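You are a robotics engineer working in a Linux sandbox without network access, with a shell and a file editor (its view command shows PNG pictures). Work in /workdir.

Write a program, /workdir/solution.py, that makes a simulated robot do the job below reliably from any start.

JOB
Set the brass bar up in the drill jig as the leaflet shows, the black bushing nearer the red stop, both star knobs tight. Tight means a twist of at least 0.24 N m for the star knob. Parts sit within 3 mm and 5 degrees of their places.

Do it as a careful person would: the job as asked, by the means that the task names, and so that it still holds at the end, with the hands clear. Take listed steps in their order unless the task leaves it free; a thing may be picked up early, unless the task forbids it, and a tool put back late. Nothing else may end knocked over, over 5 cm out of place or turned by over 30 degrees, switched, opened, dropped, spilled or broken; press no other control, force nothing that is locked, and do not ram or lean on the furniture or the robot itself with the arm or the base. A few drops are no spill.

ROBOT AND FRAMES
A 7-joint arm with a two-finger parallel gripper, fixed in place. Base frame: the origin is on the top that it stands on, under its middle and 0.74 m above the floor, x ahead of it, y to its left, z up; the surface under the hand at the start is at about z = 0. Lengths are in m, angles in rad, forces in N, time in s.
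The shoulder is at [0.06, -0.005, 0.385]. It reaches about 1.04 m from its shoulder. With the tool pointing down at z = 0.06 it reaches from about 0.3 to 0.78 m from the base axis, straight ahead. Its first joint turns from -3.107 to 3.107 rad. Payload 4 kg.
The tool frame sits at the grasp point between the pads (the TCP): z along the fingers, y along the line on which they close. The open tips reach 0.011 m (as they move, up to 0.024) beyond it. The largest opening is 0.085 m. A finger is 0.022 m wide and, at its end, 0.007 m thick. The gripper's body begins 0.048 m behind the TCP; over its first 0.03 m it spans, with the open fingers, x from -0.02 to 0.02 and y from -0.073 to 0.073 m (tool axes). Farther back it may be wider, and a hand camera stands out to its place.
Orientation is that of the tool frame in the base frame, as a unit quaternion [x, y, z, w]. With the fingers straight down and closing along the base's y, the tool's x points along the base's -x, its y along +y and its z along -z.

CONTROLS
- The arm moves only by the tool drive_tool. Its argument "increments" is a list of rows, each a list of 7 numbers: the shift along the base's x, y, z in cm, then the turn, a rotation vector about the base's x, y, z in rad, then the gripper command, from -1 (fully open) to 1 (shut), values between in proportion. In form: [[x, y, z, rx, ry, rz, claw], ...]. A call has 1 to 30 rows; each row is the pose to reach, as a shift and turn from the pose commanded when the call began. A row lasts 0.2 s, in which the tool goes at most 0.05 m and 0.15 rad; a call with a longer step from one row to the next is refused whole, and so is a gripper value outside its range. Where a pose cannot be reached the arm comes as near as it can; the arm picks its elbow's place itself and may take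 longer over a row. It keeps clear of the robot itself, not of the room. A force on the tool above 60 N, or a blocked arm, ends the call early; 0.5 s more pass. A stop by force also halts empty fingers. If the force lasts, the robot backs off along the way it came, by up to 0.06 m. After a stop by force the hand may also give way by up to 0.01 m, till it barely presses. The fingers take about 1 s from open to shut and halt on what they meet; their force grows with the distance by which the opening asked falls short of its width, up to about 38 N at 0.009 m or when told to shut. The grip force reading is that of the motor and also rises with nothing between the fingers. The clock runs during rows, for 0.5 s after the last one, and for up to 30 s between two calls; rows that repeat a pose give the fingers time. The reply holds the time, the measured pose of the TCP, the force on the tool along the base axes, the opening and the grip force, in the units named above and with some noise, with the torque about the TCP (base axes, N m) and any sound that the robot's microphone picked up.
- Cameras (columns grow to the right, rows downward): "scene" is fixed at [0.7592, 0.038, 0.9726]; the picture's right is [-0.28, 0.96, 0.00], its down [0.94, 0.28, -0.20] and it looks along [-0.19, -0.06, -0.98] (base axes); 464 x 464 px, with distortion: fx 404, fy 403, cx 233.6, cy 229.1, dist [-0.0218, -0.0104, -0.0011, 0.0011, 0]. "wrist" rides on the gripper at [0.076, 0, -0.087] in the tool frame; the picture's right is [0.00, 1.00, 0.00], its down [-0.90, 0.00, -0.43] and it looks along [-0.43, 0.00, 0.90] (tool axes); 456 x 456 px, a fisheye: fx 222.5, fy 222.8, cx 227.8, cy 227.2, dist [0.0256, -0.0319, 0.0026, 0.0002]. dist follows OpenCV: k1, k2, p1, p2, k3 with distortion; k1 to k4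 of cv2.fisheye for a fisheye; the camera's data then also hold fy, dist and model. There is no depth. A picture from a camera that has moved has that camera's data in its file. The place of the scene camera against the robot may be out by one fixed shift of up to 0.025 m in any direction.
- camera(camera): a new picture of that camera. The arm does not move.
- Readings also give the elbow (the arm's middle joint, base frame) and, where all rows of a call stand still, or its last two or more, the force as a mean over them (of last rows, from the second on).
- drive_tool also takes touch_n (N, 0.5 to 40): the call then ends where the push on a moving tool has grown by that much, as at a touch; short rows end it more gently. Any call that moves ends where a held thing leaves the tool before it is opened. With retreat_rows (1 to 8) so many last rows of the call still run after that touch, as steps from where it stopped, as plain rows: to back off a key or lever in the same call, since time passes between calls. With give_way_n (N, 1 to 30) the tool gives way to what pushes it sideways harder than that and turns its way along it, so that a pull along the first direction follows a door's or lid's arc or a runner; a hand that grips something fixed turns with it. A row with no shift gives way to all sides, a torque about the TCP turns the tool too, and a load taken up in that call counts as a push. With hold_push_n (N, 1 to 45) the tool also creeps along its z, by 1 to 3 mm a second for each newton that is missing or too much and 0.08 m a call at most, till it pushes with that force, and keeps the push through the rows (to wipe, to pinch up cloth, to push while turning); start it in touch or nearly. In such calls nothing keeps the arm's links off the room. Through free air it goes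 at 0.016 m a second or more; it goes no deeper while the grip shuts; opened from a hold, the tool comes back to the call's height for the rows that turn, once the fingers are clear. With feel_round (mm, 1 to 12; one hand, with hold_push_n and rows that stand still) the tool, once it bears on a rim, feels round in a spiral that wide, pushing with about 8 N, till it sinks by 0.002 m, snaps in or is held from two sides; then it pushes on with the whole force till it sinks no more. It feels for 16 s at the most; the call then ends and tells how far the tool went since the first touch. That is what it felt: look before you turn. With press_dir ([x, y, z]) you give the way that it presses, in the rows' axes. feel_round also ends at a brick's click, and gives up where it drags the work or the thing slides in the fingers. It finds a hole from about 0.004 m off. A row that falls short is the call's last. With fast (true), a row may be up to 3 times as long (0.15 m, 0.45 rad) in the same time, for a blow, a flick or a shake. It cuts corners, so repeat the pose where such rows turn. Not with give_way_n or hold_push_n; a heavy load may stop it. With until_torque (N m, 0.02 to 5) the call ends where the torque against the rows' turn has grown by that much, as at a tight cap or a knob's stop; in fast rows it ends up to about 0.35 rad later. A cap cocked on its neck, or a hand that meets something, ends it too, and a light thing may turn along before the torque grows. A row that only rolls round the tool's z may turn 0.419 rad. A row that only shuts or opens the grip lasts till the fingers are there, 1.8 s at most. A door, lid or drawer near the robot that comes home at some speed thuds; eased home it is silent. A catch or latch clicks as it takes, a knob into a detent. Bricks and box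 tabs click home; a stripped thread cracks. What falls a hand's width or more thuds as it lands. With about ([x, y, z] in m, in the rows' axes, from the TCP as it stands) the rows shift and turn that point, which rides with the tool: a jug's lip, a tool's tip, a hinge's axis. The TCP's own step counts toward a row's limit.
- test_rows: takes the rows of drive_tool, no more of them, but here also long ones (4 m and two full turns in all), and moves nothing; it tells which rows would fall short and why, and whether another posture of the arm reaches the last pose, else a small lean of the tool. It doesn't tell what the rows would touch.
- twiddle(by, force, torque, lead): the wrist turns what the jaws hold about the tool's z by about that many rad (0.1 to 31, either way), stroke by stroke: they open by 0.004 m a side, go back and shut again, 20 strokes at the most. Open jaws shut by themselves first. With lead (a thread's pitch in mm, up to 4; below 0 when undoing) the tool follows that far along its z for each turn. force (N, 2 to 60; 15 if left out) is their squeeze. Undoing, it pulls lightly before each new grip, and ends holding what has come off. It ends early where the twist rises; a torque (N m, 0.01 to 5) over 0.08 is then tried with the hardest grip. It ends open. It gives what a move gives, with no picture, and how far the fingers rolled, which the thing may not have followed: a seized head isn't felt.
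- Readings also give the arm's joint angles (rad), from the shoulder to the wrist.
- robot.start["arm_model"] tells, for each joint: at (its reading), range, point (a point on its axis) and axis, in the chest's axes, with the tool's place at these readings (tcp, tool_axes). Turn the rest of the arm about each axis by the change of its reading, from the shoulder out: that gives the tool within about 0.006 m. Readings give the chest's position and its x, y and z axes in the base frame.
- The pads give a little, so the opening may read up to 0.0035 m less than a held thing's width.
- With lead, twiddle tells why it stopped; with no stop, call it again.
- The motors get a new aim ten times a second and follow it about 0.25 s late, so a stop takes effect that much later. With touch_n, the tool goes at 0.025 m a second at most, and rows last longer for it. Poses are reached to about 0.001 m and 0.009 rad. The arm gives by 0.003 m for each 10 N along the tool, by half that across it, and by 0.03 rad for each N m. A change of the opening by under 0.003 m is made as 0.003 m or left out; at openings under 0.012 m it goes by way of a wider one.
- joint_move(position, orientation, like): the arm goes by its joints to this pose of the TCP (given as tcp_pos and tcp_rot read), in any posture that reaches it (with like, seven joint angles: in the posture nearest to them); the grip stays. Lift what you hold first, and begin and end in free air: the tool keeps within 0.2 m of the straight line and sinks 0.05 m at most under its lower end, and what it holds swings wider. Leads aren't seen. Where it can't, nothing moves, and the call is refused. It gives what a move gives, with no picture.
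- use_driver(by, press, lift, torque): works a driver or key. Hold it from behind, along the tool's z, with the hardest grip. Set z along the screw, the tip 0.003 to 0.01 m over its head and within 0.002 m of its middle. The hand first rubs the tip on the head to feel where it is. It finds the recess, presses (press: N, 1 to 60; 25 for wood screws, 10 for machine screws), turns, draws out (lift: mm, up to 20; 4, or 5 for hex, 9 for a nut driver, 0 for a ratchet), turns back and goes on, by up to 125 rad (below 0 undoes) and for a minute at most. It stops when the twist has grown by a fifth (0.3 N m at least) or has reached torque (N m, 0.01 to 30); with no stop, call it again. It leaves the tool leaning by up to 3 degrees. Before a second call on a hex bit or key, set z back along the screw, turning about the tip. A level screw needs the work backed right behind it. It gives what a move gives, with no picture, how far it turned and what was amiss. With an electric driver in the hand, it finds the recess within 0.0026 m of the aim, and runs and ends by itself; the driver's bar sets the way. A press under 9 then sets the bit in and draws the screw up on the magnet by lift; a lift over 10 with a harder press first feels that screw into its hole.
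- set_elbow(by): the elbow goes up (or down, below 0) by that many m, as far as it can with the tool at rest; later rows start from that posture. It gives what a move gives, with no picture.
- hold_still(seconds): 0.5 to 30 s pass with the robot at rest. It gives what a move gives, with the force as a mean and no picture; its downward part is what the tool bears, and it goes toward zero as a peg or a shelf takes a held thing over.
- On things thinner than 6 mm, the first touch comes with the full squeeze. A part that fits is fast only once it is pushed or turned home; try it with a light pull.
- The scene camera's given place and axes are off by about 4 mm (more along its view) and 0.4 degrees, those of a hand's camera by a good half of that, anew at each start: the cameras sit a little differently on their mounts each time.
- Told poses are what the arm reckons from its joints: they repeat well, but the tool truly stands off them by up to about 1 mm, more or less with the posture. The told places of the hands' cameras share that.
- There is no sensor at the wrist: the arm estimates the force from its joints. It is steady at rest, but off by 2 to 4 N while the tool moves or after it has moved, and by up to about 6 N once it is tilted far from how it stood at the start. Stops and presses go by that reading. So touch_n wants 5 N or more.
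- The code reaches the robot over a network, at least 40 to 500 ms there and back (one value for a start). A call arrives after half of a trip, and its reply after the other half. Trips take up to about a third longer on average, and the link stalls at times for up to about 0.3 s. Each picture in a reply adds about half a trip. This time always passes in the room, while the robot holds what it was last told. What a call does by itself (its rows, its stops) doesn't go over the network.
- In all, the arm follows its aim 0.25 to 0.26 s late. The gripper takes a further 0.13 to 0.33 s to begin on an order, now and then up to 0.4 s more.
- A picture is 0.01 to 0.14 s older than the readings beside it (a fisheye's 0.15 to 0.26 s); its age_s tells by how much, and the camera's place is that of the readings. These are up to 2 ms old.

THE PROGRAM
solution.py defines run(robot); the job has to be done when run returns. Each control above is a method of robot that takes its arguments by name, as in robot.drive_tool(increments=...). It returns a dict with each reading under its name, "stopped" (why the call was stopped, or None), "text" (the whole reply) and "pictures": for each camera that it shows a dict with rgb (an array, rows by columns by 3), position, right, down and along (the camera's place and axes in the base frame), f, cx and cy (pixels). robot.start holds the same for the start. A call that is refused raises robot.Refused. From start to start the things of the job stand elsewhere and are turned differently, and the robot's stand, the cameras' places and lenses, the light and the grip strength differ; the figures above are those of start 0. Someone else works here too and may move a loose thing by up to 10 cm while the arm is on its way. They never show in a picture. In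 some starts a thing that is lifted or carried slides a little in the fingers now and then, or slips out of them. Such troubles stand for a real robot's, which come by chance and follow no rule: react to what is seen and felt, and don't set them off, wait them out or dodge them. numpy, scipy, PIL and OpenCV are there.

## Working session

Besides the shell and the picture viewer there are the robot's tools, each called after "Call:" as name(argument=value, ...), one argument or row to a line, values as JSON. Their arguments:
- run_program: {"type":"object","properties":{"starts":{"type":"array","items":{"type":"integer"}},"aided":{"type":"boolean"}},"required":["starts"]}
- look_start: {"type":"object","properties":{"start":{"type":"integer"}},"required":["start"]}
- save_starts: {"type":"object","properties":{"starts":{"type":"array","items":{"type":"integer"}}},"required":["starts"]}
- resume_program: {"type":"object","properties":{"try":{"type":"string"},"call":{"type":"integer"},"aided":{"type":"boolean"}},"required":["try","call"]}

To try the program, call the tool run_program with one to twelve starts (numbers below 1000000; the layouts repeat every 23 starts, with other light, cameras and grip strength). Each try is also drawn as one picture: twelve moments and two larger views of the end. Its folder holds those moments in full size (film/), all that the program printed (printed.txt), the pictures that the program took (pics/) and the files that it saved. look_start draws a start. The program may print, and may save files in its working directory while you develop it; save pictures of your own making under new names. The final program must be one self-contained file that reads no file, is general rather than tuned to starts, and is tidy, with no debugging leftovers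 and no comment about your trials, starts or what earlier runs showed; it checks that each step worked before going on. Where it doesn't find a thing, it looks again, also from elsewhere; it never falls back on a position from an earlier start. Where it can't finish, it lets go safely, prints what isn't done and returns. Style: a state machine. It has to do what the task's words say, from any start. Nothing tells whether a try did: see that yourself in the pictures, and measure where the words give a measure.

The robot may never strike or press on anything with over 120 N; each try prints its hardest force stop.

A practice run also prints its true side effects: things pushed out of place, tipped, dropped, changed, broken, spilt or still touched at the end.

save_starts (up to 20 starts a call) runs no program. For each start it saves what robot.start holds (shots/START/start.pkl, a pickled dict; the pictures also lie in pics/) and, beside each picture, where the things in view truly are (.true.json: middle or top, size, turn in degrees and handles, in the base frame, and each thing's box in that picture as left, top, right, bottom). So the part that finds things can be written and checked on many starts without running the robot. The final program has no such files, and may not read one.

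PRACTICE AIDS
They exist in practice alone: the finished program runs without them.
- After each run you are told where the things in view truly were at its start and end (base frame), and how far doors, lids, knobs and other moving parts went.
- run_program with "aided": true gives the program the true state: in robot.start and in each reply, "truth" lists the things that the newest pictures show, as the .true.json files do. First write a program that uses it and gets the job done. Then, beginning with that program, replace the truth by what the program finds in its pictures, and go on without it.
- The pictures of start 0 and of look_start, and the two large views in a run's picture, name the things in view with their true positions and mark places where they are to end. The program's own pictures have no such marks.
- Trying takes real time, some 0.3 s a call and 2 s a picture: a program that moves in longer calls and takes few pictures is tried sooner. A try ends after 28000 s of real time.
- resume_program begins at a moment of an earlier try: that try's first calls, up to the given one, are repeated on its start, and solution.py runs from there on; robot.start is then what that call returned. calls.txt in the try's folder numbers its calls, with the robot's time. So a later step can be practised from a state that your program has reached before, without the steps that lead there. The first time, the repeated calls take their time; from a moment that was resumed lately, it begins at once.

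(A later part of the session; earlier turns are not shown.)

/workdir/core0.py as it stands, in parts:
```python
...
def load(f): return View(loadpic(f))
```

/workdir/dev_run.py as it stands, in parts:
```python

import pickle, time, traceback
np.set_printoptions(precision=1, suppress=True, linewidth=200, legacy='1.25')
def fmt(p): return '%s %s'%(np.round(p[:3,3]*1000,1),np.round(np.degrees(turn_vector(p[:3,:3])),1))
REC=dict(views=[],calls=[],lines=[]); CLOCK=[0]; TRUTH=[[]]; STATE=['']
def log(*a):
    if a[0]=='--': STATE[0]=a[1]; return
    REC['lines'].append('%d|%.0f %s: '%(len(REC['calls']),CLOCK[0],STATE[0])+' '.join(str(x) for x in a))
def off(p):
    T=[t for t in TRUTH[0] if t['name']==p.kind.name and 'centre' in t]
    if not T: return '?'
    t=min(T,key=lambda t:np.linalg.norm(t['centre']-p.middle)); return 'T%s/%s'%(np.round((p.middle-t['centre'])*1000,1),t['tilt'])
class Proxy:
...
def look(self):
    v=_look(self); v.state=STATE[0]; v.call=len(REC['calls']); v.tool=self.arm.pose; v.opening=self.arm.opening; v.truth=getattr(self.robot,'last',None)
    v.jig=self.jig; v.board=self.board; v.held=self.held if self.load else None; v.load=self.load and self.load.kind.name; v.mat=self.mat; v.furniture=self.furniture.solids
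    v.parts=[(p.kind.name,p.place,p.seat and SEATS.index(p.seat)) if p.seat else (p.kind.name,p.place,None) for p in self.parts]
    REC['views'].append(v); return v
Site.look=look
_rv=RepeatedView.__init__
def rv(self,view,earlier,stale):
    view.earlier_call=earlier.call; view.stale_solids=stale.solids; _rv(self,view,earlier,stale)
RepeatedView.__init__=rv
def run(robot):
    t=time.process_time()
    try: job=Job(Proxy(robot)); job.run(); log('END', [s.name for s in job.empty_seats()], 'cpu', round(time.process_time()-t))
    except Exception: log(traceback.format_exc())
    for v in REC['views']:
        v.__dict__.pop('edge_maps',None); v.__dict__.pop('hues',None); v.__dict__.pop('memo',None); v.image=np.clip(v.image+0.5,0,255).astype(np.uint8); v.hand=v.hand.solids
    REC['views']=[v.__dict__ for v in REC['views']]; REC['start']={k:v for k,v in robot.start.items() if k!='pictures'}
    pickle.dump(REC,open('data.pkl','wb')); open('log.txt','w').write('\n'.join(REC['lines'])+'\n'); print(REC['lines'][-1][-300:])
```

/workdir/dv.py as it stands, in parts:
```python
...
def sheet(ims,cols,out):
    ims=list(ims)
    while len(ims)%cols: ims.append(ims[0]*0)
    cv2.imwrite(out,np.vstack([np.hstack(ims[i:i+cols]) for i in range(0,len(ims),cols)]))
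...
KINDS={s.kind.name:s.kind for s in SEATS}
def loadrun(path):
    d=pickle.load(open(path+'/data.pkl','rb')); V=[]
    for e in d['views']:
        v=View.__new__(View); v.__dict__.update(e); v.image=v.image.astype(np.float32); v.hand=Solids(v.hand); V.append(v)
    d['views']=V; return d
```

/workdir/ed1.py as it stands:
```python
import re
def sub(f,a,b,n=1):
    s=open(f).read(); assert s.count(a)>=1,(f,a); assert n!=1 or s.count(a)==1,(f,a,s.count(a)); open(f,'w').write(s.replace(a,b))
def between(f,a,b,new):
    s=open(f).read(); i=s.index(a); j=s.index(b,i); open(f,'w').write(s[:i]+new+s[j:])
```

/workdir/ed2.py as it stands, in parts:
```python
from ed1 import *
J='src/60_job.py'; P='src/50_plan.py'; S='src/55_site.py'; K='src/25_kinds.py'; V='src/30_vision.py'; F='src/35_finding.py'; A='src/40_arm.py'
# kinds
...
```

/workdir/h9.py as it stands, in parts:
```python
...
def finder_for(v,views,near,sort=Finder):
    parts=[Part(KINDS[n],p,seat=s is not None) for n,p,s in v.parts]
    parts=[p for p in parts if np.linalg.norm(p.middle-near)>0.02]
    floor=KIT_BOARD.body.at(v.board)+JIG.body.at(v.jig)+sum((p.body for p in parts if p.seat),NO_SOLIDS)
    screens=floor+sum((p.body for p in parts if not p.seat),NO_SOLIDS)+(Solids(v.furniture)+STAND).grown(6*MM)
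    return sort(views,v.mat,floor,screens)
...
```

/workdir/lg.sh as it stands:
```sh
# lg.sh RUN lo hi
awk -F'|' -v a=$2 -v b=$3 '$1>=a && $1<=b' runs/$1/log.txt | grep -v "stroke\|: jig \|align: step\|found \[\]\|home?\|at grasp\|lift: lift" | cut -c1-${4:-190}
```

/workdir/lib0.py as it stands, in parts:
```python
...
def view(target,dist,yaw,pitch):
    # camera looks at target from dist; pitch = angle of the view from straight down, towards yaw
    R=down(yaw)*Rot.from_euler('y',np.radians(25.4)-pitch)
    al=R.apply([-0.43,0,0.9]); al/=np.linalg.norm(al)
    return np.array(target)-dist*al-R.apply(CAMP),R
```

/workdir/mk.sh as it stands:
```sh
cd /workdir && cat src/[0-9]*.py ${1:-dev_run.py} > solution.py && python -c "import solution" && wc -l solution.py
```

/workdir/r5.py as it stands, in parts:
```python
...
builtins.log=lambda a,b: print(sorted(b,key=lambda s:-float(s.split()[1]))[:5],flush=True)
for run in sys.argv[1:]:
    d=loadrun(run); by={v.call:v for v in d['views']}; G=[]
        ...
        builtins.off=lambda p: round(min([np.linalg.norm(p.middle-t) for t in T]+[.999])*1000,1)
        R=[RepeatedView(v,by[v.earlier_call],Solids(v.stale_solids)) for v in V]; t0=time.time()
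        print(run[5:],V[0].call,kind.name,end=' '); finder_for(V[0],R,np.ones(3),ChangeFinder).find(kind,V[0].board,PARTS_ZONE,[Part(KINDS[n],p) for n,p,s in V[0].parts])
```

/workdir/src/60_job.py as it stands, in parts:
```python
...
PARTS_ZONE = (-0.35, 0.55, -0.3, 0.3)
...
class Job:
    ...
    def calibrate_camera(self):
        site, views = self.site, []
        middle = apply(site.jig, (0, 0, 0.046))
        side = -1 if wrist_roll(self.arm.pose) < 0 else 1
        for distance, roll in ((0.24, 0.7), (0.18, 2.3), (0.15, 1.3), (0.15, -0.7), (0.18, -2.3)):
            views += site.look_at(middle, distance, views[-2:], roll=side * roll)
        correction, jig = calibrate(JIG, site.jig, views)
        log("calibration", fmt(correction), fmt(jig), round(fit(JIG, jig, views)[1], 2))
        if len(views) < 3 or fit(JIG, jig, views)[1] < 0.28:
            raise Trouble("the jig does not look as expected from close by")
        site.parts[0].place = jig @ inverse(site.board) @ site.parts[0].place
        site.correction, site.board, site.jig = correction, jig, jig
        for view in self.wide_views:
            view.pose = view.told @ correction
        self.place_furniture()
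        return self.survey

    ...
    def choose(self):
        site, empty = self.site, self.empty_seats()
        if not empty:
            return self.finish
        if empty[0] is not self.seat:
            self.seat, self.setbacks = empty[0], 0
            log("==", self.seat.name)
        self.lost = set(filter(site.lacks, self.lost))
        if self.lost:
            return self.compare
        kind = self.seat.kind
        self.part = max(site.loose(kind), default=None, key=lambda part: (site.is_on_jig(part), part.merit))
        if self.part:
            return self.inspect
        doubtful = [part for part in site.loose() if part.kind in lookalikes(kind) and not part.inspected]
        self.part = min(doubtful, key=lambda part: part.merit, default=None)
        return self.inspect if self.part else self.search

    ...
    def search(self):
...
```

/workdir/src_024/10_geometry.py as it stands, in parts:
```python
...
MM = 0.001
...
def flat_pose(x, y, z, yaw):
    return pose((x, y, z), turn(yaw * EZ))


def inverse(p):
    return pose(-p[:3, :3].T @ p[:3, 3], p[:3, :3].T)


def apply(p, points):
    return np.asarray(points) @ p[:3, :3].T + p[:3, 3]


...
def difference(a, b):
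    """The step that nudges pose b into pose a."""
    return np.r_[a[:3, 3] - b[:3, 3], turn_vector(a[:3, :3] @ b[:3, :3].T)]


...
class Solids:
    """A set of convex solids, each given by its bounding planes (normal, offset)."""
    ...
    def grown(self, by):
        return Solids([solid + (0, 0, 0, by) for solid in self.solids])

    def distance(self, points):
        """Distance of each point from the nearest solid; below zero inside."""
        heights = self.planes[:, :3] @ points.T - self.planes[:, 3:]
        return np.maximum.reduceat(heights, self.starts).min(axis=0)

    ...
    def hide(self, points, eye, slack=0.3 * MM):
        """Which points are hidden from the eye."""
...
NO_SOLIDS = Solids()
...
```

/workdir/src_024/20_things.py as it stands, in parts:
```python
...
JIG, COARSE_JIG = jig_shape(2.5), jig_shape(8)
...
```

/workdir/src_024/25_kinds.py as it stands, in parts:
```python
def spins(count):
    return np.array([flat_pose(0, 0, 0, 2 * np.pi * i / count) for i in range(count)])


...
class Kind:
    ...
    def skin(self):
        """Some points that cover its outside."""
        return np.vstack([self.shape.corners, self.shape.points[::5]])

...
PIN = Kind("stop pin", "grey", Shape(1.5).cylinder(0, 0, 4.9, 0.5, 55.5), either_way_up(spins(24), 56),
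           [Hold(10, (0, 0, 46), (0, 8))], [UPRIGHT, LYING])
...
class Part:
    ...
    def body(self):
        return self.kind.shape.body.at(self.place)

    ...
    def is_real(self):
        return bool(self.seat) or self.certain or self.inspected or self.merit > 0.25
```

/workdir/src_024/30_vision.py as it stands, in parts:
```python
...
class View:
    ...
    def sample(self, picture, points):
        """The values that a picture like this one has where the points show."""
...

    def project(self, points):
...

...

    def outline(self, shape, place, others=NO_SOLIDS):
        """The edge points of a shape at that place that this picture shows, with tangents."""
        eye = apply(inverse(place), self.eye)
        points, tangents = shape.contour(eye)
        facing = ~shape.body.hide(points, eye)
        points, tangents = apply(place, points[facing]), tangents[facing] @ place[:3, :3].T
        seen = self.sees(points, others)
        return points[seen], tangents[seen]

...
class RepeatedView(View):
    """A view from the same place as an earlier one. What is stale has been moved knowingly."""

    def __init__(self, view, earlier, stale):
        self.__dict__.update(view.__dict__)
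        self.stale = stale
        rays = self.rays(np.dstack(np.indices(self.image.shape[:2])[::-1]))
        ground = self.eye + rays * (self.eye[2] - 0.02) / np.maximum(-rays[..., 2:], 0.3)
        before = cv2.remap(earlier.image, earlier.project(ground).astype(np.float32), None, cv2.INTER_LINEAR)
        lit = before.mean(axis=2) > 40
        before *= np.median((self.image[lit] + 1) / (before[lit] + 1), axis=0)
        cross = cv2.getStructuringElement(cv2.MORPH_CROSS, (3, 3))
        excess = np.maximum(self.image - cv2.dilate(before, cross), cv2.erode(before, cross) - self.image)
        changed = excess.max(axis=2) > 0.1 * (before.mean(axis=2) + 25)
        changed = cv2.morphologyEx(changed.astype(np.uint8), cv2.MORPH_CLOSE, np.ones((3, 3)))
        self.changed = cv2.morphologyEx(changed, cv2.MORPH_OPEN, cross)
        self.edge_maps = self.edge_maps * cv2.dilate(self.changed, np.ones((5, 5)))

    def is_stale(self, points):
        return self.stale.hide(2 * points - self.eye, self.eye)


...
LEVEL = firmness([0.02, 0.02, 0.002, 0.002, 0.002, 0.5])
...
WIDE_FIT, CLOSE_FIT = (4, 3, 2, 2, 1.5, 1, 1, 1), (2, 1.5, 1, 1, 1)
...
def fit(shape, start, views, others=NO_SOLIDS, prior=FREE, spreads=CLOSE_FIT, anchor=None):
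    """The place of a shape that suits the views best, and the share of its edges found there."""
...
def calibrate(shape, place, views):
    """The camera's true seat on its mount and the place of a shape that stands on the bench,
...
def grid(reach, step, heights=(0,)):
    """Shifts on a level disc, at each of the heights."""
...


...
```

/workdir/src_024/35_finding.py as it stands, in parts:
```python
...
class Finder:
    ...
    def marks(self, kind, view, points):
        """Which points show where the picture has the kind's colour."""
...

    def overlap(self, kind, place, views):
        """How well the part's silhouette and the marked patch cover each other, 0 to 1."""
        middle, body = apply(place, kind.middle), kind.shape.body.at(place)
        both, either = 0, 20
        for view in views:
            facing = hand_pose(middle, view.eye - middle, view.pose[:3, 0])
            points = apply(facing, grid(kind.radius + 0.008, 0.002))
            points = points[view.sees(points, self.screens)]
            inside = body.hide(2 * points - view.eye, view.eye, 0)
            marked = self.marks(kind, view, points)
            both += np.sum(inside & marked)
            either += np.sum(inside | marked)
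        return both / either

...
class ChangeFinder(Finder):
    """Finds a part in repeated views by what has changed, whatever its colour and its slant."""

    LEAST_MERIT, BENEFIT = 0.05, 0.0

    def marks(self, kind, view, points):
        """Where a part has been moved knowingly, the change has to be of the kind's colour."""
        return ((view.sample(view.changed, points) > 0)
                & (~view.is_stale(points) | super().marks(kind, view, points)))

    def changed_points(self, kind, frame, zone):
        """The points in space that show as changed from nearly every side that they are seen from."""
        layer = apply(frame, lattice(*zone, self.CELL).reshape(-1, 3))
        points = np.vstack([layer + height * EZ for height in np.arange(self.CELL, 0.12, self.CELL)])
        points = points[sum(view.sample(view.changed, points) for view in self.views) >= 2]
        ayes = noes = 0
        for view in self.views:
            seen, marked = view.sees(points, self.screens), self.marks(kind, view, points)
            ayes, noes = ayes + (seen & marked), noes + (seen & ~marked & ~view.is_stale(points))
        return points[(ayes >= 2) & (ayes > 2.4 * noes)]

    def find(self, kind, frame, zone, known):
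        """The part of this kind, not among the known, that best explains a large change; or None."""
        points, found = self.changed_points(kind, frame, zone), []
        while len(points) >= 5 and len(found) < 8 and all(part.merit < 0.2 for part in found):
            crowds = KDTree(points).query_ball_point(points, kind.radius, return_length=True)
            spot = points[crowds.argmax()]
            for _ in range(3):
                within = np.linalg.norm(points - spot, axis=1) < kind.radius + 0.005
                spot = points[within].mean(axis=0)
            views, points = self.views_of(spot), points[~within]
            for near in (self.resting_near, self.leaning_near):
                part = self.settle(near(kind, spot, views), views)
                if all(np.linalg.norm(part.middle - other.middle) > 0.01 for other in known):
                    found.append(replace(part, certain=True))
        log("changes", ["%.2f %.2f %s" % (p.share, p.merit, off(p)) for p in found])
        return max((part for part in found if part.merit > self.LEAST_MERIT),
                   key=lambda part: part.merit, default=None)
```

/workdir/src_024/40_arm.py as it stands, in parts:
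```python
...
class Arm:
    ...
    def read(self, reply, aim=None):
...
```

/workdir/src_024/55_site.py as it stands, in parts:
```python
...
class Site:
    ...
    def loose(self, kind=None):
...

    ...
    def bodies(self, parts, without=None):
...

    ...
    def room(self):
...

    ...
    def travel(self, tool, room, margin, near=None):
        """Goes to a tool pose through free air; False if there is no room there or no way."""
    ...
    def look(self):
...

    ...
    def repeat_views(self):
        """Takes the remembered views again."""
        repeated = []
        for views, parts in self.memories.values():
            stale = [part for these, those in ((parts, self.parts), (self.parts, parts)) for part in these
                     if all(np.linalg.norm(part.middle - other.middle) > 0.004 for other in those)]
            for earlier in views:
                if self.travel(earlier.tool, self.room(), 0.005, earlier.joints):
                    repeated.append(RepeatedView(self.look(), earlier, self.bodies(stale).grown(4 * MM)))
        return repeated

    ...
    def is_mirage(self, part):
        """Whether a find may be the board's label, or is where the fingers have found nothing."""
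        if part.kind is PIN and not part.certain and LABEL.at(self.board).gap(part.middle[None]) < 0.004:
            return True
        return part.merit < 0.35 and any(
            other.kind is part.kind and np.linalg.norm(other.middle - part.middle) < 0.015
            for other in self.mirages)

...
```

```bash
cd /workdir && python - <<'EOF'
from ed1 import *
sub('dev_run.py',"""    REC['lines'].append('%d|%.0f %s: '%(len(REC['calls']),CLOCK[0],STATE[0])+' '.join(str(x) for x in a))""",
"""    REC['lines'].append('%d|%.0f %s: '%(len(REC['calls']),CLOCK[0],STATE[0])+' '.join(str(x) for x in a))
    with open('log.txt','a') as f: f.write(REC['lines'][-1]+'\\n')
def dump(x):
    with open('views.pkl','ab') as f: pickle.dump(x,f)""")
sub('dev_run.py',"    REC['views'].append(v); return v","    e=dict(v.__dict__); e['image']=np.clip(v.image+0.5,0,255).astype(np.uint8); e['hand']=v.hand.solids; dump(e); return v")
sub('dev_run.py',"view.earlier_call=earlier.call; view.stale_solids=stale.solids; _rv","dump(dict(more=1,earlier_call=earlier.call,stale_solids=stale.solids)); _rv")
between('dev_run.py',"    for v in REC['views']:\n","    pickle.dump(REC","    REC['start']={k:v for k,v in robot.start.items() if k!='pictures'}\n")
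sub('dev_run.py',"open('log.txt','w').write('\\n'.join(REC['lines'])+'\\n'); ","")
sub('dev_run.py',"'cpu', round(time.process_time()-t))","'cpu', round(time.process_time()-t), 'MB', resource.getrusage(0).ru_maxrss//1024)")
sub('dev_run.py',"import pickle, time, traceback","import pickle, time, traceback, resource")
sub('dv.py',"    d=pickle.load(open(path+'/data.pkl','rb')); V=[]\n","""    d=pickle.load(open(path+'/data.pkl','rb')) if os.path.exists(path+'/data.pkl') else dict(views=[],lines=open(path+'/log.txt').read().splitlines()); V=[]
    if os.path.exists(path+'/views.pkl'):
        f=open(path+'/views.pkl','rb')
        while f.peek(1):
            e=pickle.load(f)
            if 'more' in e: d['views'][-1].update(e)
            else: d['views'].append(e)
""")
EOF
sh mk.sh; sh lg.sh 024_start125 0 130 | head -32; echo; sh lg.sh 024_start121 640 900 | head -70
```

```text
2238 solution.py
15|26 find_furniture: furniture [138.1 350.3  -0.7] [0.  0.  0.6] 0.56
15|26 find_furniture: furniture [630.8  63.3  -1.4] [ 0.  -0.   0.5] 0.72
34|69 calibrate_camera: calibration [-0.9 -0.6 -0.8] [-0.   0.1  0.2] [ 281.4 -338.8   -0.4] [0.1 0.  0. ] 0.24
34|69 calibrate_camera: TROUBLE the jig does not look as expected from close by
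47|89 find_furniture: furniture [147.6 350.3   2.3] [-0.   0.   0.2] 0.62
47|89 find_furniture: furniture [639.6  61.3   3.6] [-0.  -0.1  0.1] 0.56
64|128 calibrate_camera: calibration [ 1.6  0.9 -2.8] [-0.2  0.3  0.4] [ 279.9 -343.1   -0.2] [ 0.  -0.  -0.1] 0.52
64|128 calibrate_camera: furniture [146.3 353.6   0.6] [ 0.  -0.   0.3] 0.75
64|128 calibrate_camera: furniture [637.5  65.8   1.1] [ 0.  -0.   0.1] 0.62
82|156 survey: found [('bushi', 0.69, 0.8, 'T[-0.1 -0.2 -0.3]/0'), ('brass', 0.55, 0.56, 'T[ 0.3 -0.2 -0.2]/0'), ('star ', 0.49, 0.52, 'T[-0.5 -0.2  0. ]/0'), ('star ', 0.5, 0.47, 'T[-0.1 -0
88|193 choose: == vee block by the red stop
94|200 inspect: inspect vee block [-136.9  -18.1    6. ] [-0.   0.  21.9] 0.4 0.36 T[-0.1  0.  -0.4]/0
94|200 inspect: found [('vee b', 0.39, 0.27, 'T[-0.2  0.5 -0.1]/0')]
94|200 plan_grasp: plan 0.16 direct open 0.062 tilts [0. 0.] grip [ 0.   0.  31.9] [  0. 180.   0.]
98|212 pick: hover [ 0.1  0.1 -0.  -0.   0.  -4.5] 0.4
100|217 pick: closed 0.0441 24.6 [0.9 0.  2. ]
107|226 align: held [ 0.  -0.1 -0.   0.4 -0.4 -0.9] 0.49 0.0441 T[-0.5  0.1 -0.7]/0
110|229 align: held [-0.  -0.  -0.   0.5 -0.7 -0.9] 0.47 0.0441 T[-0.2 -0.1  0. ]/0
112|233 insert: down [0. 0. 0.] [-0.1  0.1 -0.1 -0.4  1.5 -4.4] [ 2.3 -0.2 -1.4] stopped in row 12: t 0.0441
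121|244 check_seat: seated 0.52 0.52 T[-0.3 -0.  -0.3]/0
121|244 choose: == vee block by the pin
127|252 inspect: inspect vee block [-199.3   81.3    0.2] [-0.   0.  83.2] 0.37 0.32 T[-0.3  0.5 -0.1]/0

654|1539 compare: changes ['0.15 0.04 T[-12.6  18.3 -65.7]/0', '0.15 0.08 T[ -4.   17.4 -74.1]/0', '0.10 0.02 T[254.1 140.7 -72. ]/0', '0.09 0.03 T[ -8.7 300.8   1. ]/62', '0.23 0.09 T[-40.4
660|1574 inspect: inspect star knob [-22.4  23.5  56.6] [ 54.  -47.9 -84.2] 0.19 0.14 T[-34.4 -14.5 -26.3]/0
660|1574 plan_grasp: plan 1.57 direct open 0.05 tilts [55.7 10. ] grip [-1.5  0.  39.5] [  -0. -170.   -0.]
666|1592 pick: hover [ 0.6 -0.4  0.  -0.   0.   0.1] 0.07
666|1592 pick: TROUBLE the star knob is not seen where it was
675|1613 inspect: inspect star knob [-40.8   6.9  54.1] [-46.   49.8  84.8] 0.3 0.2 T[-41.  -19.6 -28.1]/0
679|1644 drag: drag [-12.   20.8   0. ] [-0.1 -0.2 -3.3  3.   5.2 -1.8] [ 0.1 -0.7  2.3] None
680|1647 drag: dragged [-12.5  20.8  -3.2   3.    5.2  -1.8] [ 1.  -0.6  1.6] None
689|1680 inspect: inspect star knob [-33.1  24.1  67. ] [-124.   -43.5   68.1] 0.14 0.1 T[-44.6 -11.3 -27.4]/0
689|1680 inspect: gone
714|1728 compare: changes ['0.18 0.06 T[ -3.3  18.5 -63.6]/0', '0.19 0.08 T[ -6.6  17.9 -76. ]/0', '0.10 0.03 T[ -7.3 300.7   1. ]/62', '0.10 0.03 T[ -5.8 300.6   1. ]/62', '0.09 0.02 T[200.
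720|1764 inspect: inspect star knob [-23.9  23.4  53.4] [ 50.4 -50.  -78.5] 0.19 0.14 T[-35.8 -14.6 -29.5]/0
720|1764 inspect: TROUBLE the star knob is not where it seemed to be
726|1776 inspect: inspect star knob [-41.8   5.5  55.8] [  -1.4  -90.1 -154.7] 0.24 0.16 T[-42.  -21.  -26.2]/0
730|1810 drag: drag [-12.   20.8   0. ] [-0.1 -0.1 -2.7  1.   1.7 -0. ] [-0.4 -0.5  2.1] None
731|1813 drag: dragged [-12.1  21.2  -2.3   1.    1.7  -0. ] [ 1.5 -0.4  0.8] None
739|1844 inspect: inspect star knob [-46.6  36.8  71.8] [93.5  5.9 -3.3] 0.18 0.12 T[-46.4 -13.9 -17.5]/0
743|1878 drag: drag [-12.   20.8   0. ] [-0.1 -0.4 -3.   2.7  0.7  2.7] [ 0.6 -1.4  0.7] None
744|1881 drag: dragged [-12.1  20.9  -3.3   0.    0.    2.7] [ 1.4 -2.4  0.7] None
754|1899 inspect: inspect star knob [-44.8  43.   61.6] [-40.4 -20.6 118.2] 0.13 0.1 T[-52.8   5.4 -16.5]/0
754|1899 inspect: gone
779|1961 compare: changes ['0.20 0.07 T[ -4.4  18.5 -61.8]/0', '0.16 0.08 T[ -2.2  17.6 -72.9]/0', '0.10 0.03 T[254.4 140.9 -72. ]/0', '0.10 0.03 T[ -6.9 300.9   1. ]/62', '0.23 0.09 T[-40.6
785|2000 inspect: inspect star knob [-20.9  31.   35.1] [  95.1   -5.7 -149. ] 0.2 0.12 T[-32.8  -6.6 -47.9]/0
785|2000 inspect: TROUBLE the star knob is not where it seemed to be
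792|2019 inspect: inspect star knob [-14.6  32.1  38.3] [ 125.2   -5.4 -124.2] 0.27 0.18 T[-27.7  -5.8 -50.2]/0
813|2084 survey: found [('star ', 0.33, 0.31, 'T[-1.1 -0.1 -0.6]/62')]
825|2124 inspect: inspect star knob [ 278.2 -118.2    9. ] [  87.9   17.7 -145.5] 0.27 0.26 T[-0.5 -0.2 -0.6]/62
825|2124 plan_grasp: plan 0.76 direct open 0.05 tilts [53.1 10. ] grip [-3.5  0.  38.5] [  0. 170.   0.]
830|2144 pick: hover [ 1.5  0.1 -0.   0.  -0.  -1.2] 0.4
832|2150 pick: closed 0.0323 29.5 [-0.   0.5  0.8]
838|2161 align: held [ 0.1  0.2  0.   0.1 -0.4  0.1] 0.16 0.0323 T[-0.5  0.7 -0.8]/2
841|2165 align: held [ 0.1  0.2  0.   0.1 -0.3 -0.1] 0.24 0.0323 T[-0.2  1.3 -1.1]/2
843|2170 insert: down [0. 0. 0.] [-0.1  0.1  6.8  1.9 -1.5 -1.3] [ 1.  -0.8  0.6] stopped in row 8: th 0.0323
843|2170 start_thread: window 2.7 2.7 6.8
```

```bash
cd /workdir && grep -h "calibrate_camera: calibration" runs/0{17,18,19,20,21,22,23,24}*/log.txt | awk '{print $NF}' | sort | tr '\n' ' '; echo; grep -h "jig found" runs/0{17,18,19,20,21,22,23,24}*/log.txt | awk '{print $NF}' | sort | tr '\n' ' '; echo; head -3 runs/024_start125/log.txt; cat > c1.py <<'EOF'
from h9 import *
d=loadrun('runs/024_start125'); V=[v for v in d['views'] if v.state=='calibrate_camera' and v.call<=34]
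true=d['views'][-1].jig; start=V[0].jig; print('start off',difference(start,true)*1000, len(V))
for v in V: v.pose=v.told
print([ (np.round(difference(p,true)*1000,1),round(s,2)) for p,s in search(JIG,[start],grid(0.012,0.001),V)])
p,s=fit(JIG,start,V,prior=LEVEL,spreads=WIDE_FIT); print(difference(p,true)*1000,s)
best=search(JIG,start@np.array([flat_pose(0,0,0,a) for a in (-0.02,0,0.02)]),grid(0.012,0.001),V)[0][0]
c,j=calibrate(JIG,best,V); print(fmt(c),difference(j,true)*1000,fit(JIG,j,V)[1])
EOF
python c1.py
```

```text
0.24 0.39 0.41 0.42 0.43 0.43 0.44 0.45 0.45 0.45 0.46 0.46 0.47 0.47 0.48 0.49 0.49 0.51 0.51 0.51 0.52 0.52 0.52 0.52 0.52 0.53 0.53 0.54 0.55 0.55 
0.06 0.1 0.21 0.32 0.35 0.35 0.36 0.39 0.39 0.39 0.39 0.39 0.39 0.4 0.42 0.42 0.43 0.44 0.45 0.46 0.47 0.47 0.48 0.5 0.51 0.53 0.55 0.55 0.55 0.56 0.57 0.61 0.63 0.65 0.65 
2|1 find_jig: jig found 0.06
6|13 find_jig: jig found 0.39
15|26 find_furniture: furniture [138.1 350.3  -0.7] [0.  0.  0.6] 0.56
start off [ 3.91  6.78 -2.76  0.55  0.17 -2.02] 5
[(array([-0.1, -1.2, -2.8,  0.5,  0.2, -2. ]), np.float64(0.39))]
[ 1.74  4.54 -3.13  1.67  0.59  3.4 ] 0.13629746703920748
[ 1.7  1.2 -3.1] [-0.1  0.3  0.3] [-0.43 -0.61 -0.03  0.99 -0.4   1.47] 0.5258822198478642grep: runs/019*/log.txt: No such file or directory
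grep: runs/020*/log.txt: No such file or directory
grep: runs/021*/log.txt: No such file or directory
grep: runs/019*/log.txt: No such file or directory
grep: runs/020*/log.txt: No such file or directory
grep: runs/021*/log.txt: No such file or directory
```

```bash
cd /workdir && python - <<'EOF'
from ed1 import *
sub('src/60_job.py','''        correction, jig = calibrate(JIG, site.jig, views)
''','''        start, _ = search(JIG, site.jig @ spins(360)[[0, 1, -1]], grid(0.012, 0.001), views)[0]
        correction, jig = calibrate(JIG, start, views)
''')
sub('src/60_job.py','if len(views) < 3 or fit(JIG, jig, views)[1] < 0.28:','if len(views) < 3 or fit(JIG, jig, views)[1] < 0.3:')
sub('src/30_vision.py','''    """A view from the same place as an earlier one. What is stale has been moved knowingly."""

    def __init__(self, view, earlier, stale):
        self.__dict__.update(view.__dict__)
        self.stale = stale
''','''    """A view from the same place as an earlier one. Known parts have gone or come since."""

    def __init__(self, view, earlier, gone, come):
        self.__dict__.update(view.__dict__)
        self.gone, self.come = gone, come
''')
sub('src/30_vision.py','''    def is_stale(self, points):
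        return self.stale.hide(2 * points - self.eye, self.eye)
''','')
sub('src/30_vision.py','''    def outline(self, shape, place, others=NO_SOLIDS):''','''    def in_line(self, points, solids):
        """Which points show at the same pixels as the solids."""
        return solids.hide(2 * points - self.eye, self.eye, 0)

    def outline(self, shape, place, others=NO_SOLIDS):''')
sub('src/35_finding.py','inside = body.hide(2 * points - view.eye, view.eye, 0)','inside = view.in_line(points, body)')
sub('src/35_finding.py','''        """Where a part has been moved knowingly, the change has to be of the kind's colour."""
        return ((view.sample(view.changed, points) > 0)
                & (~view.is_stale(points) | super().marks(kind, view, points)))
''','''        """Where a known part has come, a change means nothing; where one has gone, colour decides."""
        return ((view.sample(view.changed, points) > 0) & ~view.in_line(points, view.come)
                & (~view.in_line(points, view.gone) | super().marks(kind, view, points)))
''')
sub('src/35_finding.py','''            ayes, noes = ayes + (seen & marked), noes + (seen & ~marked & ~view.is_stale(points))
''','''            ayes += seen & marked
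            noes += seen & ~marked & ~view.in_line(points, view.gone + view.come)
''')
sub('src/35_finding.py','        ayes = noes = 0\n','        ayes, noes = np.zeros((2, len(points)))\n')
between('src/55_site.py','            stale = [part for these','        return repeated','''            gone, come = (
                self.bodies([part for part in these if not part.is_among(those, 0.004)]).grown(4 * MM)
                for these, those in ((parts, self.parts), (self.parts, parts)))
            for earlier in views:
                if self.travel(earlier.tool, self.room(), 0.005, earlier.joints):
                    repeated.append(RepeatedView(self.look(), earlier, gone, come))
''')
sub('src/25_kinds.py','''        return bool(self.seat) or self.certain or self.inspected or self.merit > 0.25''','''        return bool(self.seat) or self.certain or self.inspected or self.merit > 0.25

    def is_among(self, parts, within):
        return any(np.linalg.norm(self.middle - part.middle) < within for part in parts)''')
sub('src/35_finding.py','if all(np.linalg.norm(part.middle - other.middle) > 0.01 for other in known):','if not part.is_among(known, 0.01):')
sub('src/55_site.py','''        return part.merit < 0.35 and any(
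            other.kind is part.kind and np.linalg.norm(other.middle - part.middle) < 0.015
            for other in self.mirages)''','''        return part.merit < 0.35 and part.is_among([m for m in self.mirages if m.kind is part.kind], 0.015)''')
sub('dev_run.py',"def rv(self,view,earlier,stale):","def rv(self,view,earlier,gone,come):")
sub('dev_run.py',"stale_solids=stale.solids)); _rv(self,view,earlier,stale)","stale_solids=(gone+come).solids)); _rv(self,view,earlier,gone,come)")
sub('r5.py',"R=[RepeatedView(v,by[v.earlier_call],Solids(v.stale_solids)) for v in V]","R=[RepeatedView(v,by[v.earlier_call],Solids(v.stale_solids),sum((p.body for p in [Part(KINDS[n],q) for n,q,s in v.parts] if v.stale_solids and Solids(v.stale_solids).distance(p.body_pts()).max()<0),NO_SOLIDS).grown(4*MM)) for v in V]")
sub('r5.py',"for run in sys.argv","Part.body_pts=lambda s: apply(s.place,s.kind.skin[::5])\nfor run in sys.argv")
EOF
sed -n '/class RepeatedView/,/^def firmness/p' src/30_vision.py | tail -6; sed -n '/def hide/,/^$/p' src/10_geometry.py
export OMP_NUM_THREADS=1 OPENBLAS_NUM_THREADS=1; timeout 560 python r5.py runs/024_start121 runs/024_start117 runs/024_start120 runs/023_start35 2>&1 | cut -c1-150
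```

```text
        self.changed = cv2.morphologyEx(changed, cv2.MORPH_OPEN, cross)
        self.edge_maps = self.edge_maps * cv2.dilate(self.changed, np.ones((5, 5)))



def firmness(spreads, axes=np.eye(3)):
    def hide(self, points, eye, slack=0.3 * MM):
        """Which points are hidden from the eye."""
        if not self.solids or not len(points):
            return np.zeros(len(points), bool)
        if len(points) > 600:
            return np.concatenate([self.hide(some, eye, slack)
                                   for some in np.array_split(points, len(points) // 300)])
        height = self.planes[:, :3] @ points.T - self.planes[:, 3:] + slack
        rate = self.planes[:, :3] @ (eye - points).T
        crossing = -height / np.where(np.abs(rate) < 1e-12, 1e-12, rate)
        enter = np.maximum.reduceat(np.where(rate < 0, crossing, 0.0), self.starts)
        leave = np.minimum.reduceat(np.where(rate >= 0, crossing, 1.0), self.starts)
        return ((np.maximum(enter, 0) < np.minimum(leave, 1))).any(axis=0)

024_start121 264 black drill bushing ['0.25 0.15 4.3', '0.23 0.14 3.1', '0.30 0.12 167.9', '0.25 0.09 167.5', '0.15 0.05 273.6']
024_start121 309 black drill bushing ['0.40 0.24 1.0', '0.40 0.24 1.0']
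024_start121 600 star knob ['0.15 0.07 70.7', '0.15 0.07 82.3', '0.12 0.04 301.1', '0.20 0.04 260.4', '0.12 0.04 72.4']
024_start121 633 star knob ['0.17 0.07 63.1', '0.17 0.07 64.7', '0.10 0.02 299.4', '0.09 0.02 300.9', '0.08 0.01 248.9']
024_start121 693 star knob ['0.19 0.09 84.5', '0.18 0.07 68.8', '0.20 0.04 261.7', '0.10 0.03 300.8', '0.10 0.03 300.8']
024_start121 758 star knob ['0.23 0.08 79.5', '0.19 0.07 62.8', '0.16 0.03 261.9', '0.08 0.02 302.4', '0.10 0.02 301.1']
024_start117 365 star knob ['0.49 0.21 1.0', '0.49 0.21 1.0']
024_start120 166 stop pin ['0.30 0.16 2.3', '0.30 0.16 2.3', '0.31 0.13 7.3', '0.29 0.09 13.2', '0.21 0.08 31.3']
024_start120 360 gold drill bushing ['0.29 0.14 0.8', '0.23 0.14 6.6', '0.29 0.13 0.8', '0.21 0.12 4.9', '0.08 0.02 246.8']
023_start35 164 stop pin ['0.39 0.17 1.3', '0.33 0.15 1.3', '0.28 0.13 0.8', '0.27 0.13 0.8', '0.13 0.04 64.3']
023_start35 383 star knob ['0.39 0.22 1.5', '0.34 0.19 1.1']
023_start35 543 star knob ['0.20 0.07 76.4', '0.18 0.05 296.9', '0.16 0.02 297.5', '0.10 0.01 252.2', '0.10 0.01 252.6']
023_start35 623 star knob ['0.27 0.13 1.3', '0.20 0.10 11.7', '0.15 0.08 2.4', '0.15 0.07 12.7', '0.09 0.05 19.4']
```

```bash
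cd /workdir && sh lg.sh 024_start121 560 640 | cut -c1-200 | tail -12; cat > c2.py <<'EOF'
from h9 import *
d=loadrun(sys.argv[1]); lo,hi=int(sys.argv[2]),int(sys.argv[3]); kind=KINDS[sys.argv[4]]; by={v.call:v for v in d['views']}
V=[v for v in d['views'] if lo<=v.call<=hi and hasattr(v,'earlier_call')]
Part.body_pts=lambda s: apply(s.place,s.kind.skin[::5])
R=[RepeatedView(v,by[v.earlier_call],Solids(v.stale_solids),sum((p.body for p in [Part(KINDS[n],q) for n,q,s in v.parts] if v.stale_solids and Solids(v.stale_solids).distance(p.body_pts()).max()<0),NO_SOLIDS).grown(4*MM)) for v in V]
f=finder_for(V[0],R,np.ones(3),ChangeFinder); P=f.changed_points(kind,V[0].board,PARTS_ZONE); B=apply(inverse(V[0].board),P)*1000
from scipy.cluster.hierarchy import fclusterdata
c=fclusterdata(B,12,'distance')
for i in np.unique(c):
    if (c==i).sum()>4: print((c==i).sum(),B[c==i].mean(0).round(),np.ptp(B[c==i],axis=0))
ims=[]
for r in R:
    im=np.clip(r.image[:,:,::-1],0,255).astype(np.uint8).copy(); e=cv2.morphologyEx(r.changed,cv2.MORPH_GRADIENT,np.ones((2,2))); im[e>0]=(0,0,255)
    for u in r.project(P).astype(int):
        if 0<=u[0]<456 and 0<=u[1]<456: im[u[1],u[0]]=(0,255,0)
    ims.append(cv2.resize(im,(400,400),interpolation=cv2.INTER_AREA))
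sheet(ims,4,'o.png')
EOF
python c2.py runs/024_start121 630 655 "star knob"
```

```text
573|1346 choose: == second star knob
579|1358 inspect: inspect star knob [306.7 -94.2   7.8] [ 49.6  42.6 -67.6] 0.33 0.3 T[-0.3 -0.4 -0.4]/63
579|1358 plan_grasp: plan 0.78 [220. 120.   6.] [ 0.  -0.1 90.2] open 0.05 tilts [14.6 50. ] grip [-15.3   0.   31.7] [  0. 130.   0.]
584|1371 pick: hover [-0.2 -0.8 -0.   0.  -0.   3.6] 0.28
586|1377 pick: closed 0.0328 30.2 [-0.1 -0.6  1.9]
588|1380 lift: TROUBLE a move was stopped: stopped in row 3: the held thing left the tool; the commanded pose is now the measured one
596|1392 inspect: inspect vee block [295.2 -93.9  12.4] [ 70.3  68.7 -70.2] 0.09 0.03 T[ 249.3 -109.5  -29.1]/0
596|1392 inspect: gone
596|1392 inspect: found [('star ', 0.26, 0.22, 'T[-0.8 -0.3 -0.5]/62')]
621|1447 compare: changes ['0.15 0.06 T[  4.6  16.3 -68.3]/0', '0.17 0.09 T[ -4.6  17.3 -73.5]/0', '0.10 0.03 T[ -9.7 300.8   1. ]/62', '0.10 0.03 T[ -5.  300.8   1. ]/62', '0.23 0.09 T[-40.
628|1487 inspect: inspect star knob [-2.5 59.7 42.9] [-2.1 61.8  0.3] 0.11 0.06 T[  8.8  22.2 -39.4]/0
628|1487 inspect: gone
266 [-1. 61. 20.] [59.98 24.02 40.  ]
10 [403.  94.  23.] [12.01 11.99 16.  ]
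17 [491.  23.  28.] [12.01 16.   20.  ]
147 [453.  42.  25.] [80.06 79.9  96.  ]
283 [266. 189.  20.] [40.   76.02 64.  ]
39 [257.  51.  26.] [20.01 16.   24.  ]
15 [175. -67.  13.] [12. 12. 12.]
10 [318. -93.   6.] [16. 20.  8.]
14 [ 268. -107.    5.] [32. 12.  8.]
8 [182. -83.  89.] [16.01  4.01 16.  ]
```

View /workdir/o.png

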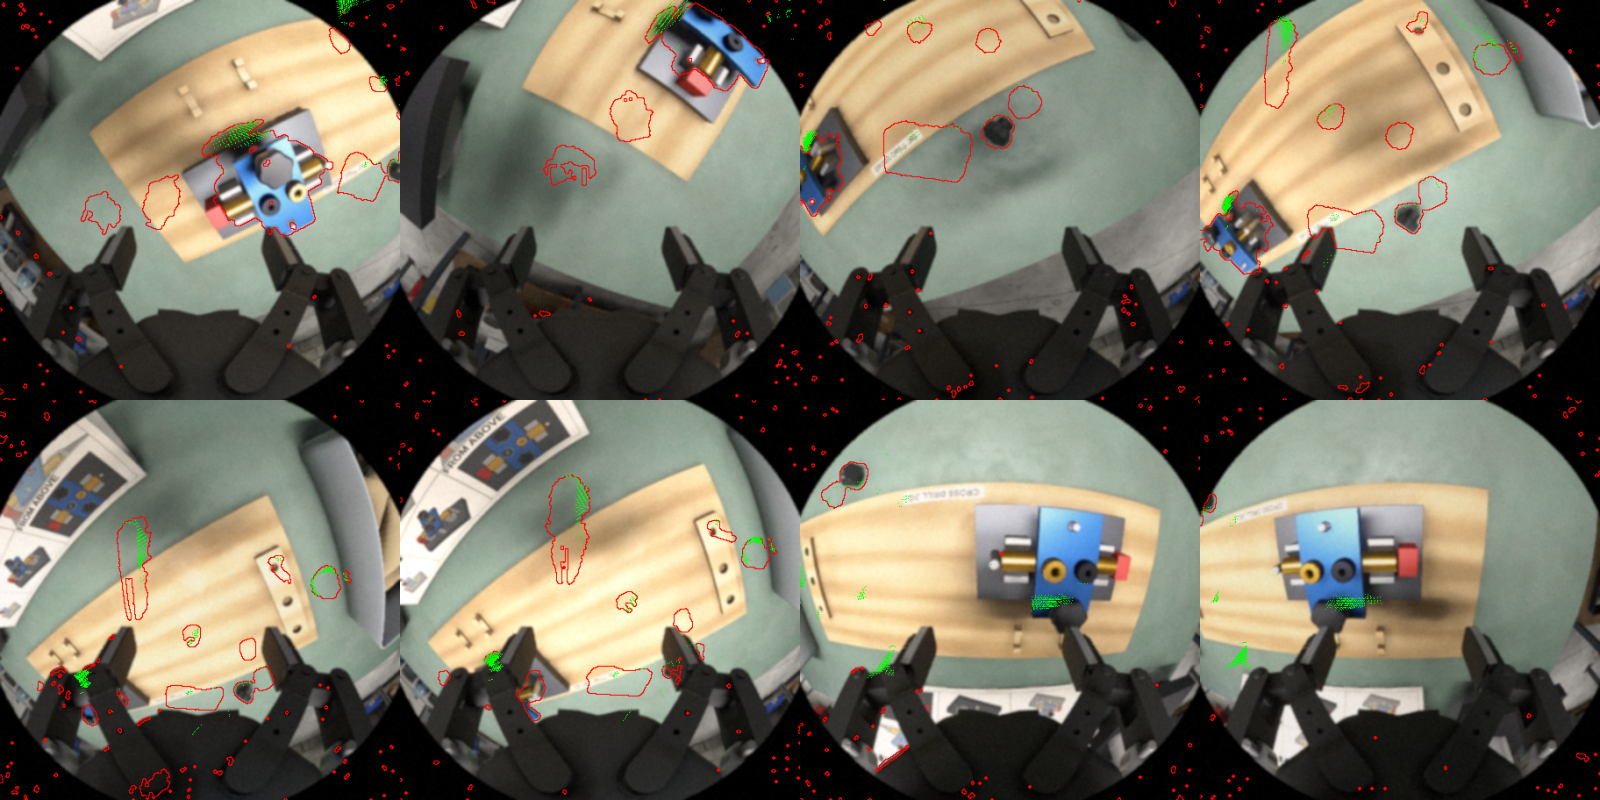

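```bash
cd /workdir && python - <<'EOF'
from ed1 import *
sub('src/30_vision.py','np.ones((5, 5)))\n\n\n\ndef firmness','np.ones((5, 5)))\n\n\ndef firmness')
sub('src/60_job.py','''        if self.lost:
            return self.compare''','''        if self.lost:
            self.part = next((part for part in site.loose() if part.kind in self.lost and not part.is_real), None)
            return self.inspect if self.part else self.compare''')
sub('src/35_finding.py','LEAST_MERIT, BENEFIT = 0.05, 0.0','LEAST_MERIT, BENEFIT = 0.1, 0.0')
sub('src/35_finding.py','len(found) < 8 and','len(found) < 16 and')
sub('src/35_finding.py','''        return max((part for part in found if part.merit > self.LEAST_MERIT),
                   key=lambda part: part.merit, default=None)''','''        least = self.LEAST_MERIT / (2 if kind is PIN else 1)        # it mirrors what is round it
        return max((part for part in found if part.merit > least), key=lambda part: part.merit, default=None)''')
EOF
sh mk.sh; for r in 117 120 122 125; do grep -n "TROUBLE\|no room\|changes\|gone\|drag\|INJ" runs/024_start$r/log.txt | cut -c1-150; echo; done; sh lg.sh 024_start120 150 260 | cut -c1-170 | head -30
```

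```text
2244 solution.py
18:69|157 lift: TROUBLE a move was stopped: stopped in row 5: the held thing left the tool; the commanded pose is now the measured one
171:360|901 carry: TROUBLE a move was stopped: the held thing left the tool; the commanded pose is now the measured one
172:386|959 compare: changes ['0.49 0.21 T[-0.9  0.1 -0.3]/0', '0.49 0.21 T[-0.9  0.1 -0.3]/0']

37:106|240 lift: TROUBLE a move was stopped: stopped in row 3: the held thing left the tool; the commanded pose is now the measured one
65:161|336 carry: TROUBLE a move was stopped: the held thing left the tool; the commanded pose is now the measured one
66:187|382 compare: changes ['0.29 0.15 T[-1.2 -2.  -0.2]/90', '0.30 0.16 T[-1.2 -2.  -0.2]/90', '0.04 0.00 T[-268.8 -191.1   -6.1]/90', '0.00 0.00 T[
72:198|420 pick: TROUBLE the stop pin is not seen where it was
157:355|915 carry: TROUBLE a move was stopped: the held thing left the tool; the commanded pose is now the measured one
158:381|967 compare: changes ['0.29 0.14 T[ 0.5 -0.  -0.7]/0', '0.23 0.13 T[-6.6  0.3 -0.7]/0', '0.29 0.13 T[ 0.5 -0.1 -0.7]/0', '0.21 0.11 T[-4.7 -0.

129:271|506 pick: TROUBLE the gold drill bushing is not seen where it was
131:278|520 inspect: gone

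6:34|69 calibrate_camera: TROUBLE the jig does not look as expected from close by

151|315 inspect: inspect stop pin [394.9  82.2   6. ] [ 0.1 -0.  -0. ] 0.24 0.11 T[ 0.1 -0.1 -0.2]/0
151|315 plan_grasp: plan 0.23 direct open 0.028 tilts [0.  0.1] grip [ 0.   0.  65.7] [  0. 180.   0.]
156|322 pick: hover [ 0.2 -0.8  0.  -0.   0.   0. ] 0.23
158|327 pick: closed 0.0099 41.2 [ 0.5 -0.6  0.6]
161|336 carry: TROUBLE a move was stopped: the held thing left the tool; the commanded pose is now the measured one
187|382 compare: changes ['0.29 0.15 T[-1.2 -2.  -0.2]/90', '0.30 0.16 T[-1.2 -2.  -0.2]/90', '0.04 0.00 T[-268.8 -191.1   -6.1]/90', '0.00 0.00 T[-278.7 -197.6   -6.2]/9
193|400 inspect: inspect stop pin [122.9 -84.6  10.6] [-66.9  69.1  68.6] 0.29 0.22 T[-0.9 -2.2  0.2]/90
193|400 plan_grasp: plan 1.83 [  60.  -180.    -0.6] [  0.1   0.  -45.1] open 0.028 tilts [26.4 65. ] grip [-41.7   0.   41.6] [  0. 115.   0.]
198|420 pick: hover [ 0.8 -0.2 -0.   0.   0.  -2.8] 0.12
198|420 pick: TROUBLE the stop pin is not seen where it was
205|433 inspect: inspect stop pin [122.7 -84.1  11.7] [-71.5 -68.6 -70.7] 0.35 0.21 T[-1.3 -1.8  0.4]/90
205|433 plan_grasp: plan 2.49 direct open 0.028 tilts [54.3 35. ] grip [21.4  0.  62.9] [  -0. -145.   -0.]
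211|462 pick: hover [  1.2   0.   -0.   -0.   -0.  -10.1] 0.26
213|467 pick: closed 0.0099 41.1 [-4.6  2.3 -3.3]
220|486 align: held [ 0.1 -0.2  0.   0.1  0.  -0.1] 0.2 0.0099 T[0.6 0.4 1.1]/1
223|490 align: held [-0.  -0.8  0.  -0.1 -0.2  0.1] 0.23 0.0099 T[-0.   0.4  0.7]/1
225|497 insert: down [0. 0. 0.] [ 0.1  0.2  0.8 -4.6  2.4 -1.2] [ 0.1 -1.1  1.7] stopped in row 17: t 0.0099
234|574 check_seat: seated 0.19 0.21 T[-0.3  0.1 -0.2]/0
234|574 choose: == brass bar
242|601 inspect: inspect brass bar [-65.4 203.8  10.2] [ 5.2 89.9 -5. ] 0.44 0.43 T[-0.1  0.1 -0.2]/0
242|601 plan_grasp: plan 1.45 direct open 0.03 tilts [20. 20.] grip [-75.2   0.   46.9] [  0. 110.   0.]
247|624 pick: hover [-0.3  0.1 -0.   0.  -0.  -2.6] 0.31
249|629 pick: closed 0.0196 40.4 [ 1.1 -0.7 -0.6]
256|641 align: held [-0.2  0.2  0.  -0.9  1.7 -2.4] 0.25 0.0196 T[-0.5 -0.8  0. ]/1
259|645 align: held [ 0.1  0.   0.1 -0.6 -0.4 -1.7] 0.26 0.0196 T[-0.1  0.4 -0.3]/1
```

```bash
cd /workdir && cat > st.py <<'EOF'
import glob,re,collections,sys
S=collections.defaultdict(list)
for f in sorted(glob.glob('runs/0*/log.txt')):
    if int(f[5:8])<int(sys.argv[1]): continue
    seat=''
    for l in open(f):
        if '== ' in l: seat=l.split('== ')[1].strip().split(' by')[0].replace('first ','').replace('second ','')
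        m=re.search(r'seated (\S+) (\S+) T\[(.*?)\]',l)
        if m: S[seat,'seated'].append(float(m[1])); S[seat,'ratio'].append(round(float(m[1])/float(m[2]),2))
        m=re.search(r'inspect: inspect .*\] (\S+) (\S+) T\[(.*?)\]',l)
        if m and max(abs(float(x)) for x in m[3].split())<2.5: S[seat,'insp share'].append(float(m[1])); S[seat,'insp merit'].append(float(m[2]))
        m=re.search(r'hover .*\] (\S+)$',l)
        if m: S[seat,'hover'].append(float(m[1]))
for k in sorted(S): print(k,len(S[k]),sorted(S[k])[:9])
EOF
python st.py 22
```

```text
('black bushing', 'hover') 31 [0.28, 0.3, 0.33, 0.33, 0.33, 0.35, 0.37, 0.39, 0.41]
('black bushing', 'insp merit') 34 [0.2, 0.23, 0.24, 0.24, 0.28, 0.29, 0.3, 0.31, 0.32]
('black bushing', 'insp share') 34 [0.22, 0.25, 0.3, 0.37, 0.38, 0.38, 0.39, 0.39, 0.4]
('black bushing', 'ratio') 7 [0.93, 0.98, 0.98, 0.98, 0.98, 1.0, 1.0]
('black bushing', 'seated') 7 [0.4, 0.4, 0.42, 0.42, 0.49, 0.51, 0.51]
('brass bar', 'hover') 13 [0.01, 0.28, 0.31, 0.35, 0.43, 0.45, 0.47, 0.48, 0.49]
('brass bar', 'insp merit') 12 [0.41, 0.42, 0.43, 0.45, 0.5, 0.57, 0.58, 0.59, 0.59]
('brass bar', 'insp share') 12 [0.38, 0.4, 0.42, 0.44, 0.46, 0.5, 0.51, 0.52, 0.55]
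('brass bar', 'ratio') 8 [0.97, 0.98, 0.98, 0.98, 0.98, 0.98, 1.0, 1.0]
('brass bar', 'seated') 8 [0.38, 0.4, 0.41, 0.42, 0.48, 0.49, 0.52, 0.52]
('bushing plate', 'hover') 16 [0.03, 0.2, 0.57, 0.58, 0.58, 0.59, 0.61, 0.64, 0.65]
('bushing plate', 'insp merit') 20 [0.62, 0.65, 0.67, 0.67, 0.68, 0.68, 0.75, 0.75, 0.77]
('bushing plate', 'insp share') 20 [0.53, 0.55, 0.56, 0.57, 0.59, 0.59, 0.64, 0.64, 0.65]
('bushing plate', 'ratio') 8 [0.96, 0.98, 0.98, 0.98, 0.98, 0.98, 0.98, 0.98]
('bushing plate', 'seated') 8 [0.46, 0.47, 0.54, 0.55, 0.57, 0.63, 0.64, 0.64]
('gold bushing', 'hover') 17 [0.0, 0.25, 0.26, 0.26, 0.27, 0.28, 0.28, 0.3, 0.31]
('gold bushing', 'insp merit') 17 [0.22, 0.24, 0.25, 0.27, 0.29, 0.32, 0.33, 0.34, 0.35]
('gold bushing', 'insp share') 17 [0.27, 0.29, 0.31, 0.31, 0.32, 0.33, 0.33, 0.34, 0.34]
('gold bushing', 'ratio') 7 [0.85, 0.89, 0.9, 0.92, 0.93, 0.93, 1.0]
('gold bushing', 'seated') 7 [0.38, 0.41, 0.41, 0.41, 0.42, 0.42, 0.45]
('star knob', 'hover') 30 [0.07, 0.19, 0.24, 0.27, 0.27, 0.28, 0.28, 0.28, 0.28]
('star knob', 'insp merit') 31 [0.13, 0.14, 0.17, 0.21, 0.21, 0.22, 0.22, 0.24, 0.26]
('star knob', 'insp share') 31 [0.17, 0.18, 0.18, 0.22, 0.24, 0.25, 0.26, 0.27, 0.27]
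('star knob', 'ratio') 14 [0.92, 0.94, 0.95, 0.95, 0.96, 0.98, 0.98, 0.98, 0.98]
('star knob', 'seated') 14 [0.39, 0.39, 0.41, 0.42, 0.44, 0.45, 0.46, 0.46, 0.46]
('stop pin', 'hover') 26 [0.07, 0.09, 0.12, 0.13, 0.14, 0.14, 0.16, 0.2, 0.21]
('stop pin', 'insp merit') 29 [0.08, 0.11, 0.11, 0.11, 0.11, 0.11, 0.12, 0.12, 0.13]
('stop pin', 'insp share') 29 [0.24, 0.24, 0.25, 0.25, 0.26, 0.26, 0.27, 0.27, 0.29]
('stop pin', 'ratio') 8 [0.82, 0.89, 0.9, 0.9, 0.9, 0.92, 0.96, 0.97]
('stop pin', 'seated') 8 [0.19, 0.22, 0.24, 0.25, 0.27, 0.27, 0.28, 0.3]
('vee block', 'hover') 46 [0.01, 0.19, 0.23, 0.23, 0.23, 0.25, 0.26, 0.26, 0.28]
('vee block', 'insp merit') 71 [0.1, 0.12, 0.15, 0.15, 0.16, 0.16, 0.17, 0.17, 0.19]
('vee block', 'insp share') 71 [0.17, 0.18, 0.19, 0.19, 0.19, 0.23, 0.23, 0.23, 0.25]
('vee block', 'ratio') 21 [0.98, 0.98, 0.98, 1.0, 1.0, 1.0, 1.0, 1.0, 1.0]
('vee block', 'seated') 21 [0.4, 0.4, 0.41, 0.43, 0.44, 0.45, 0.45, 0.45, 0.46]
```

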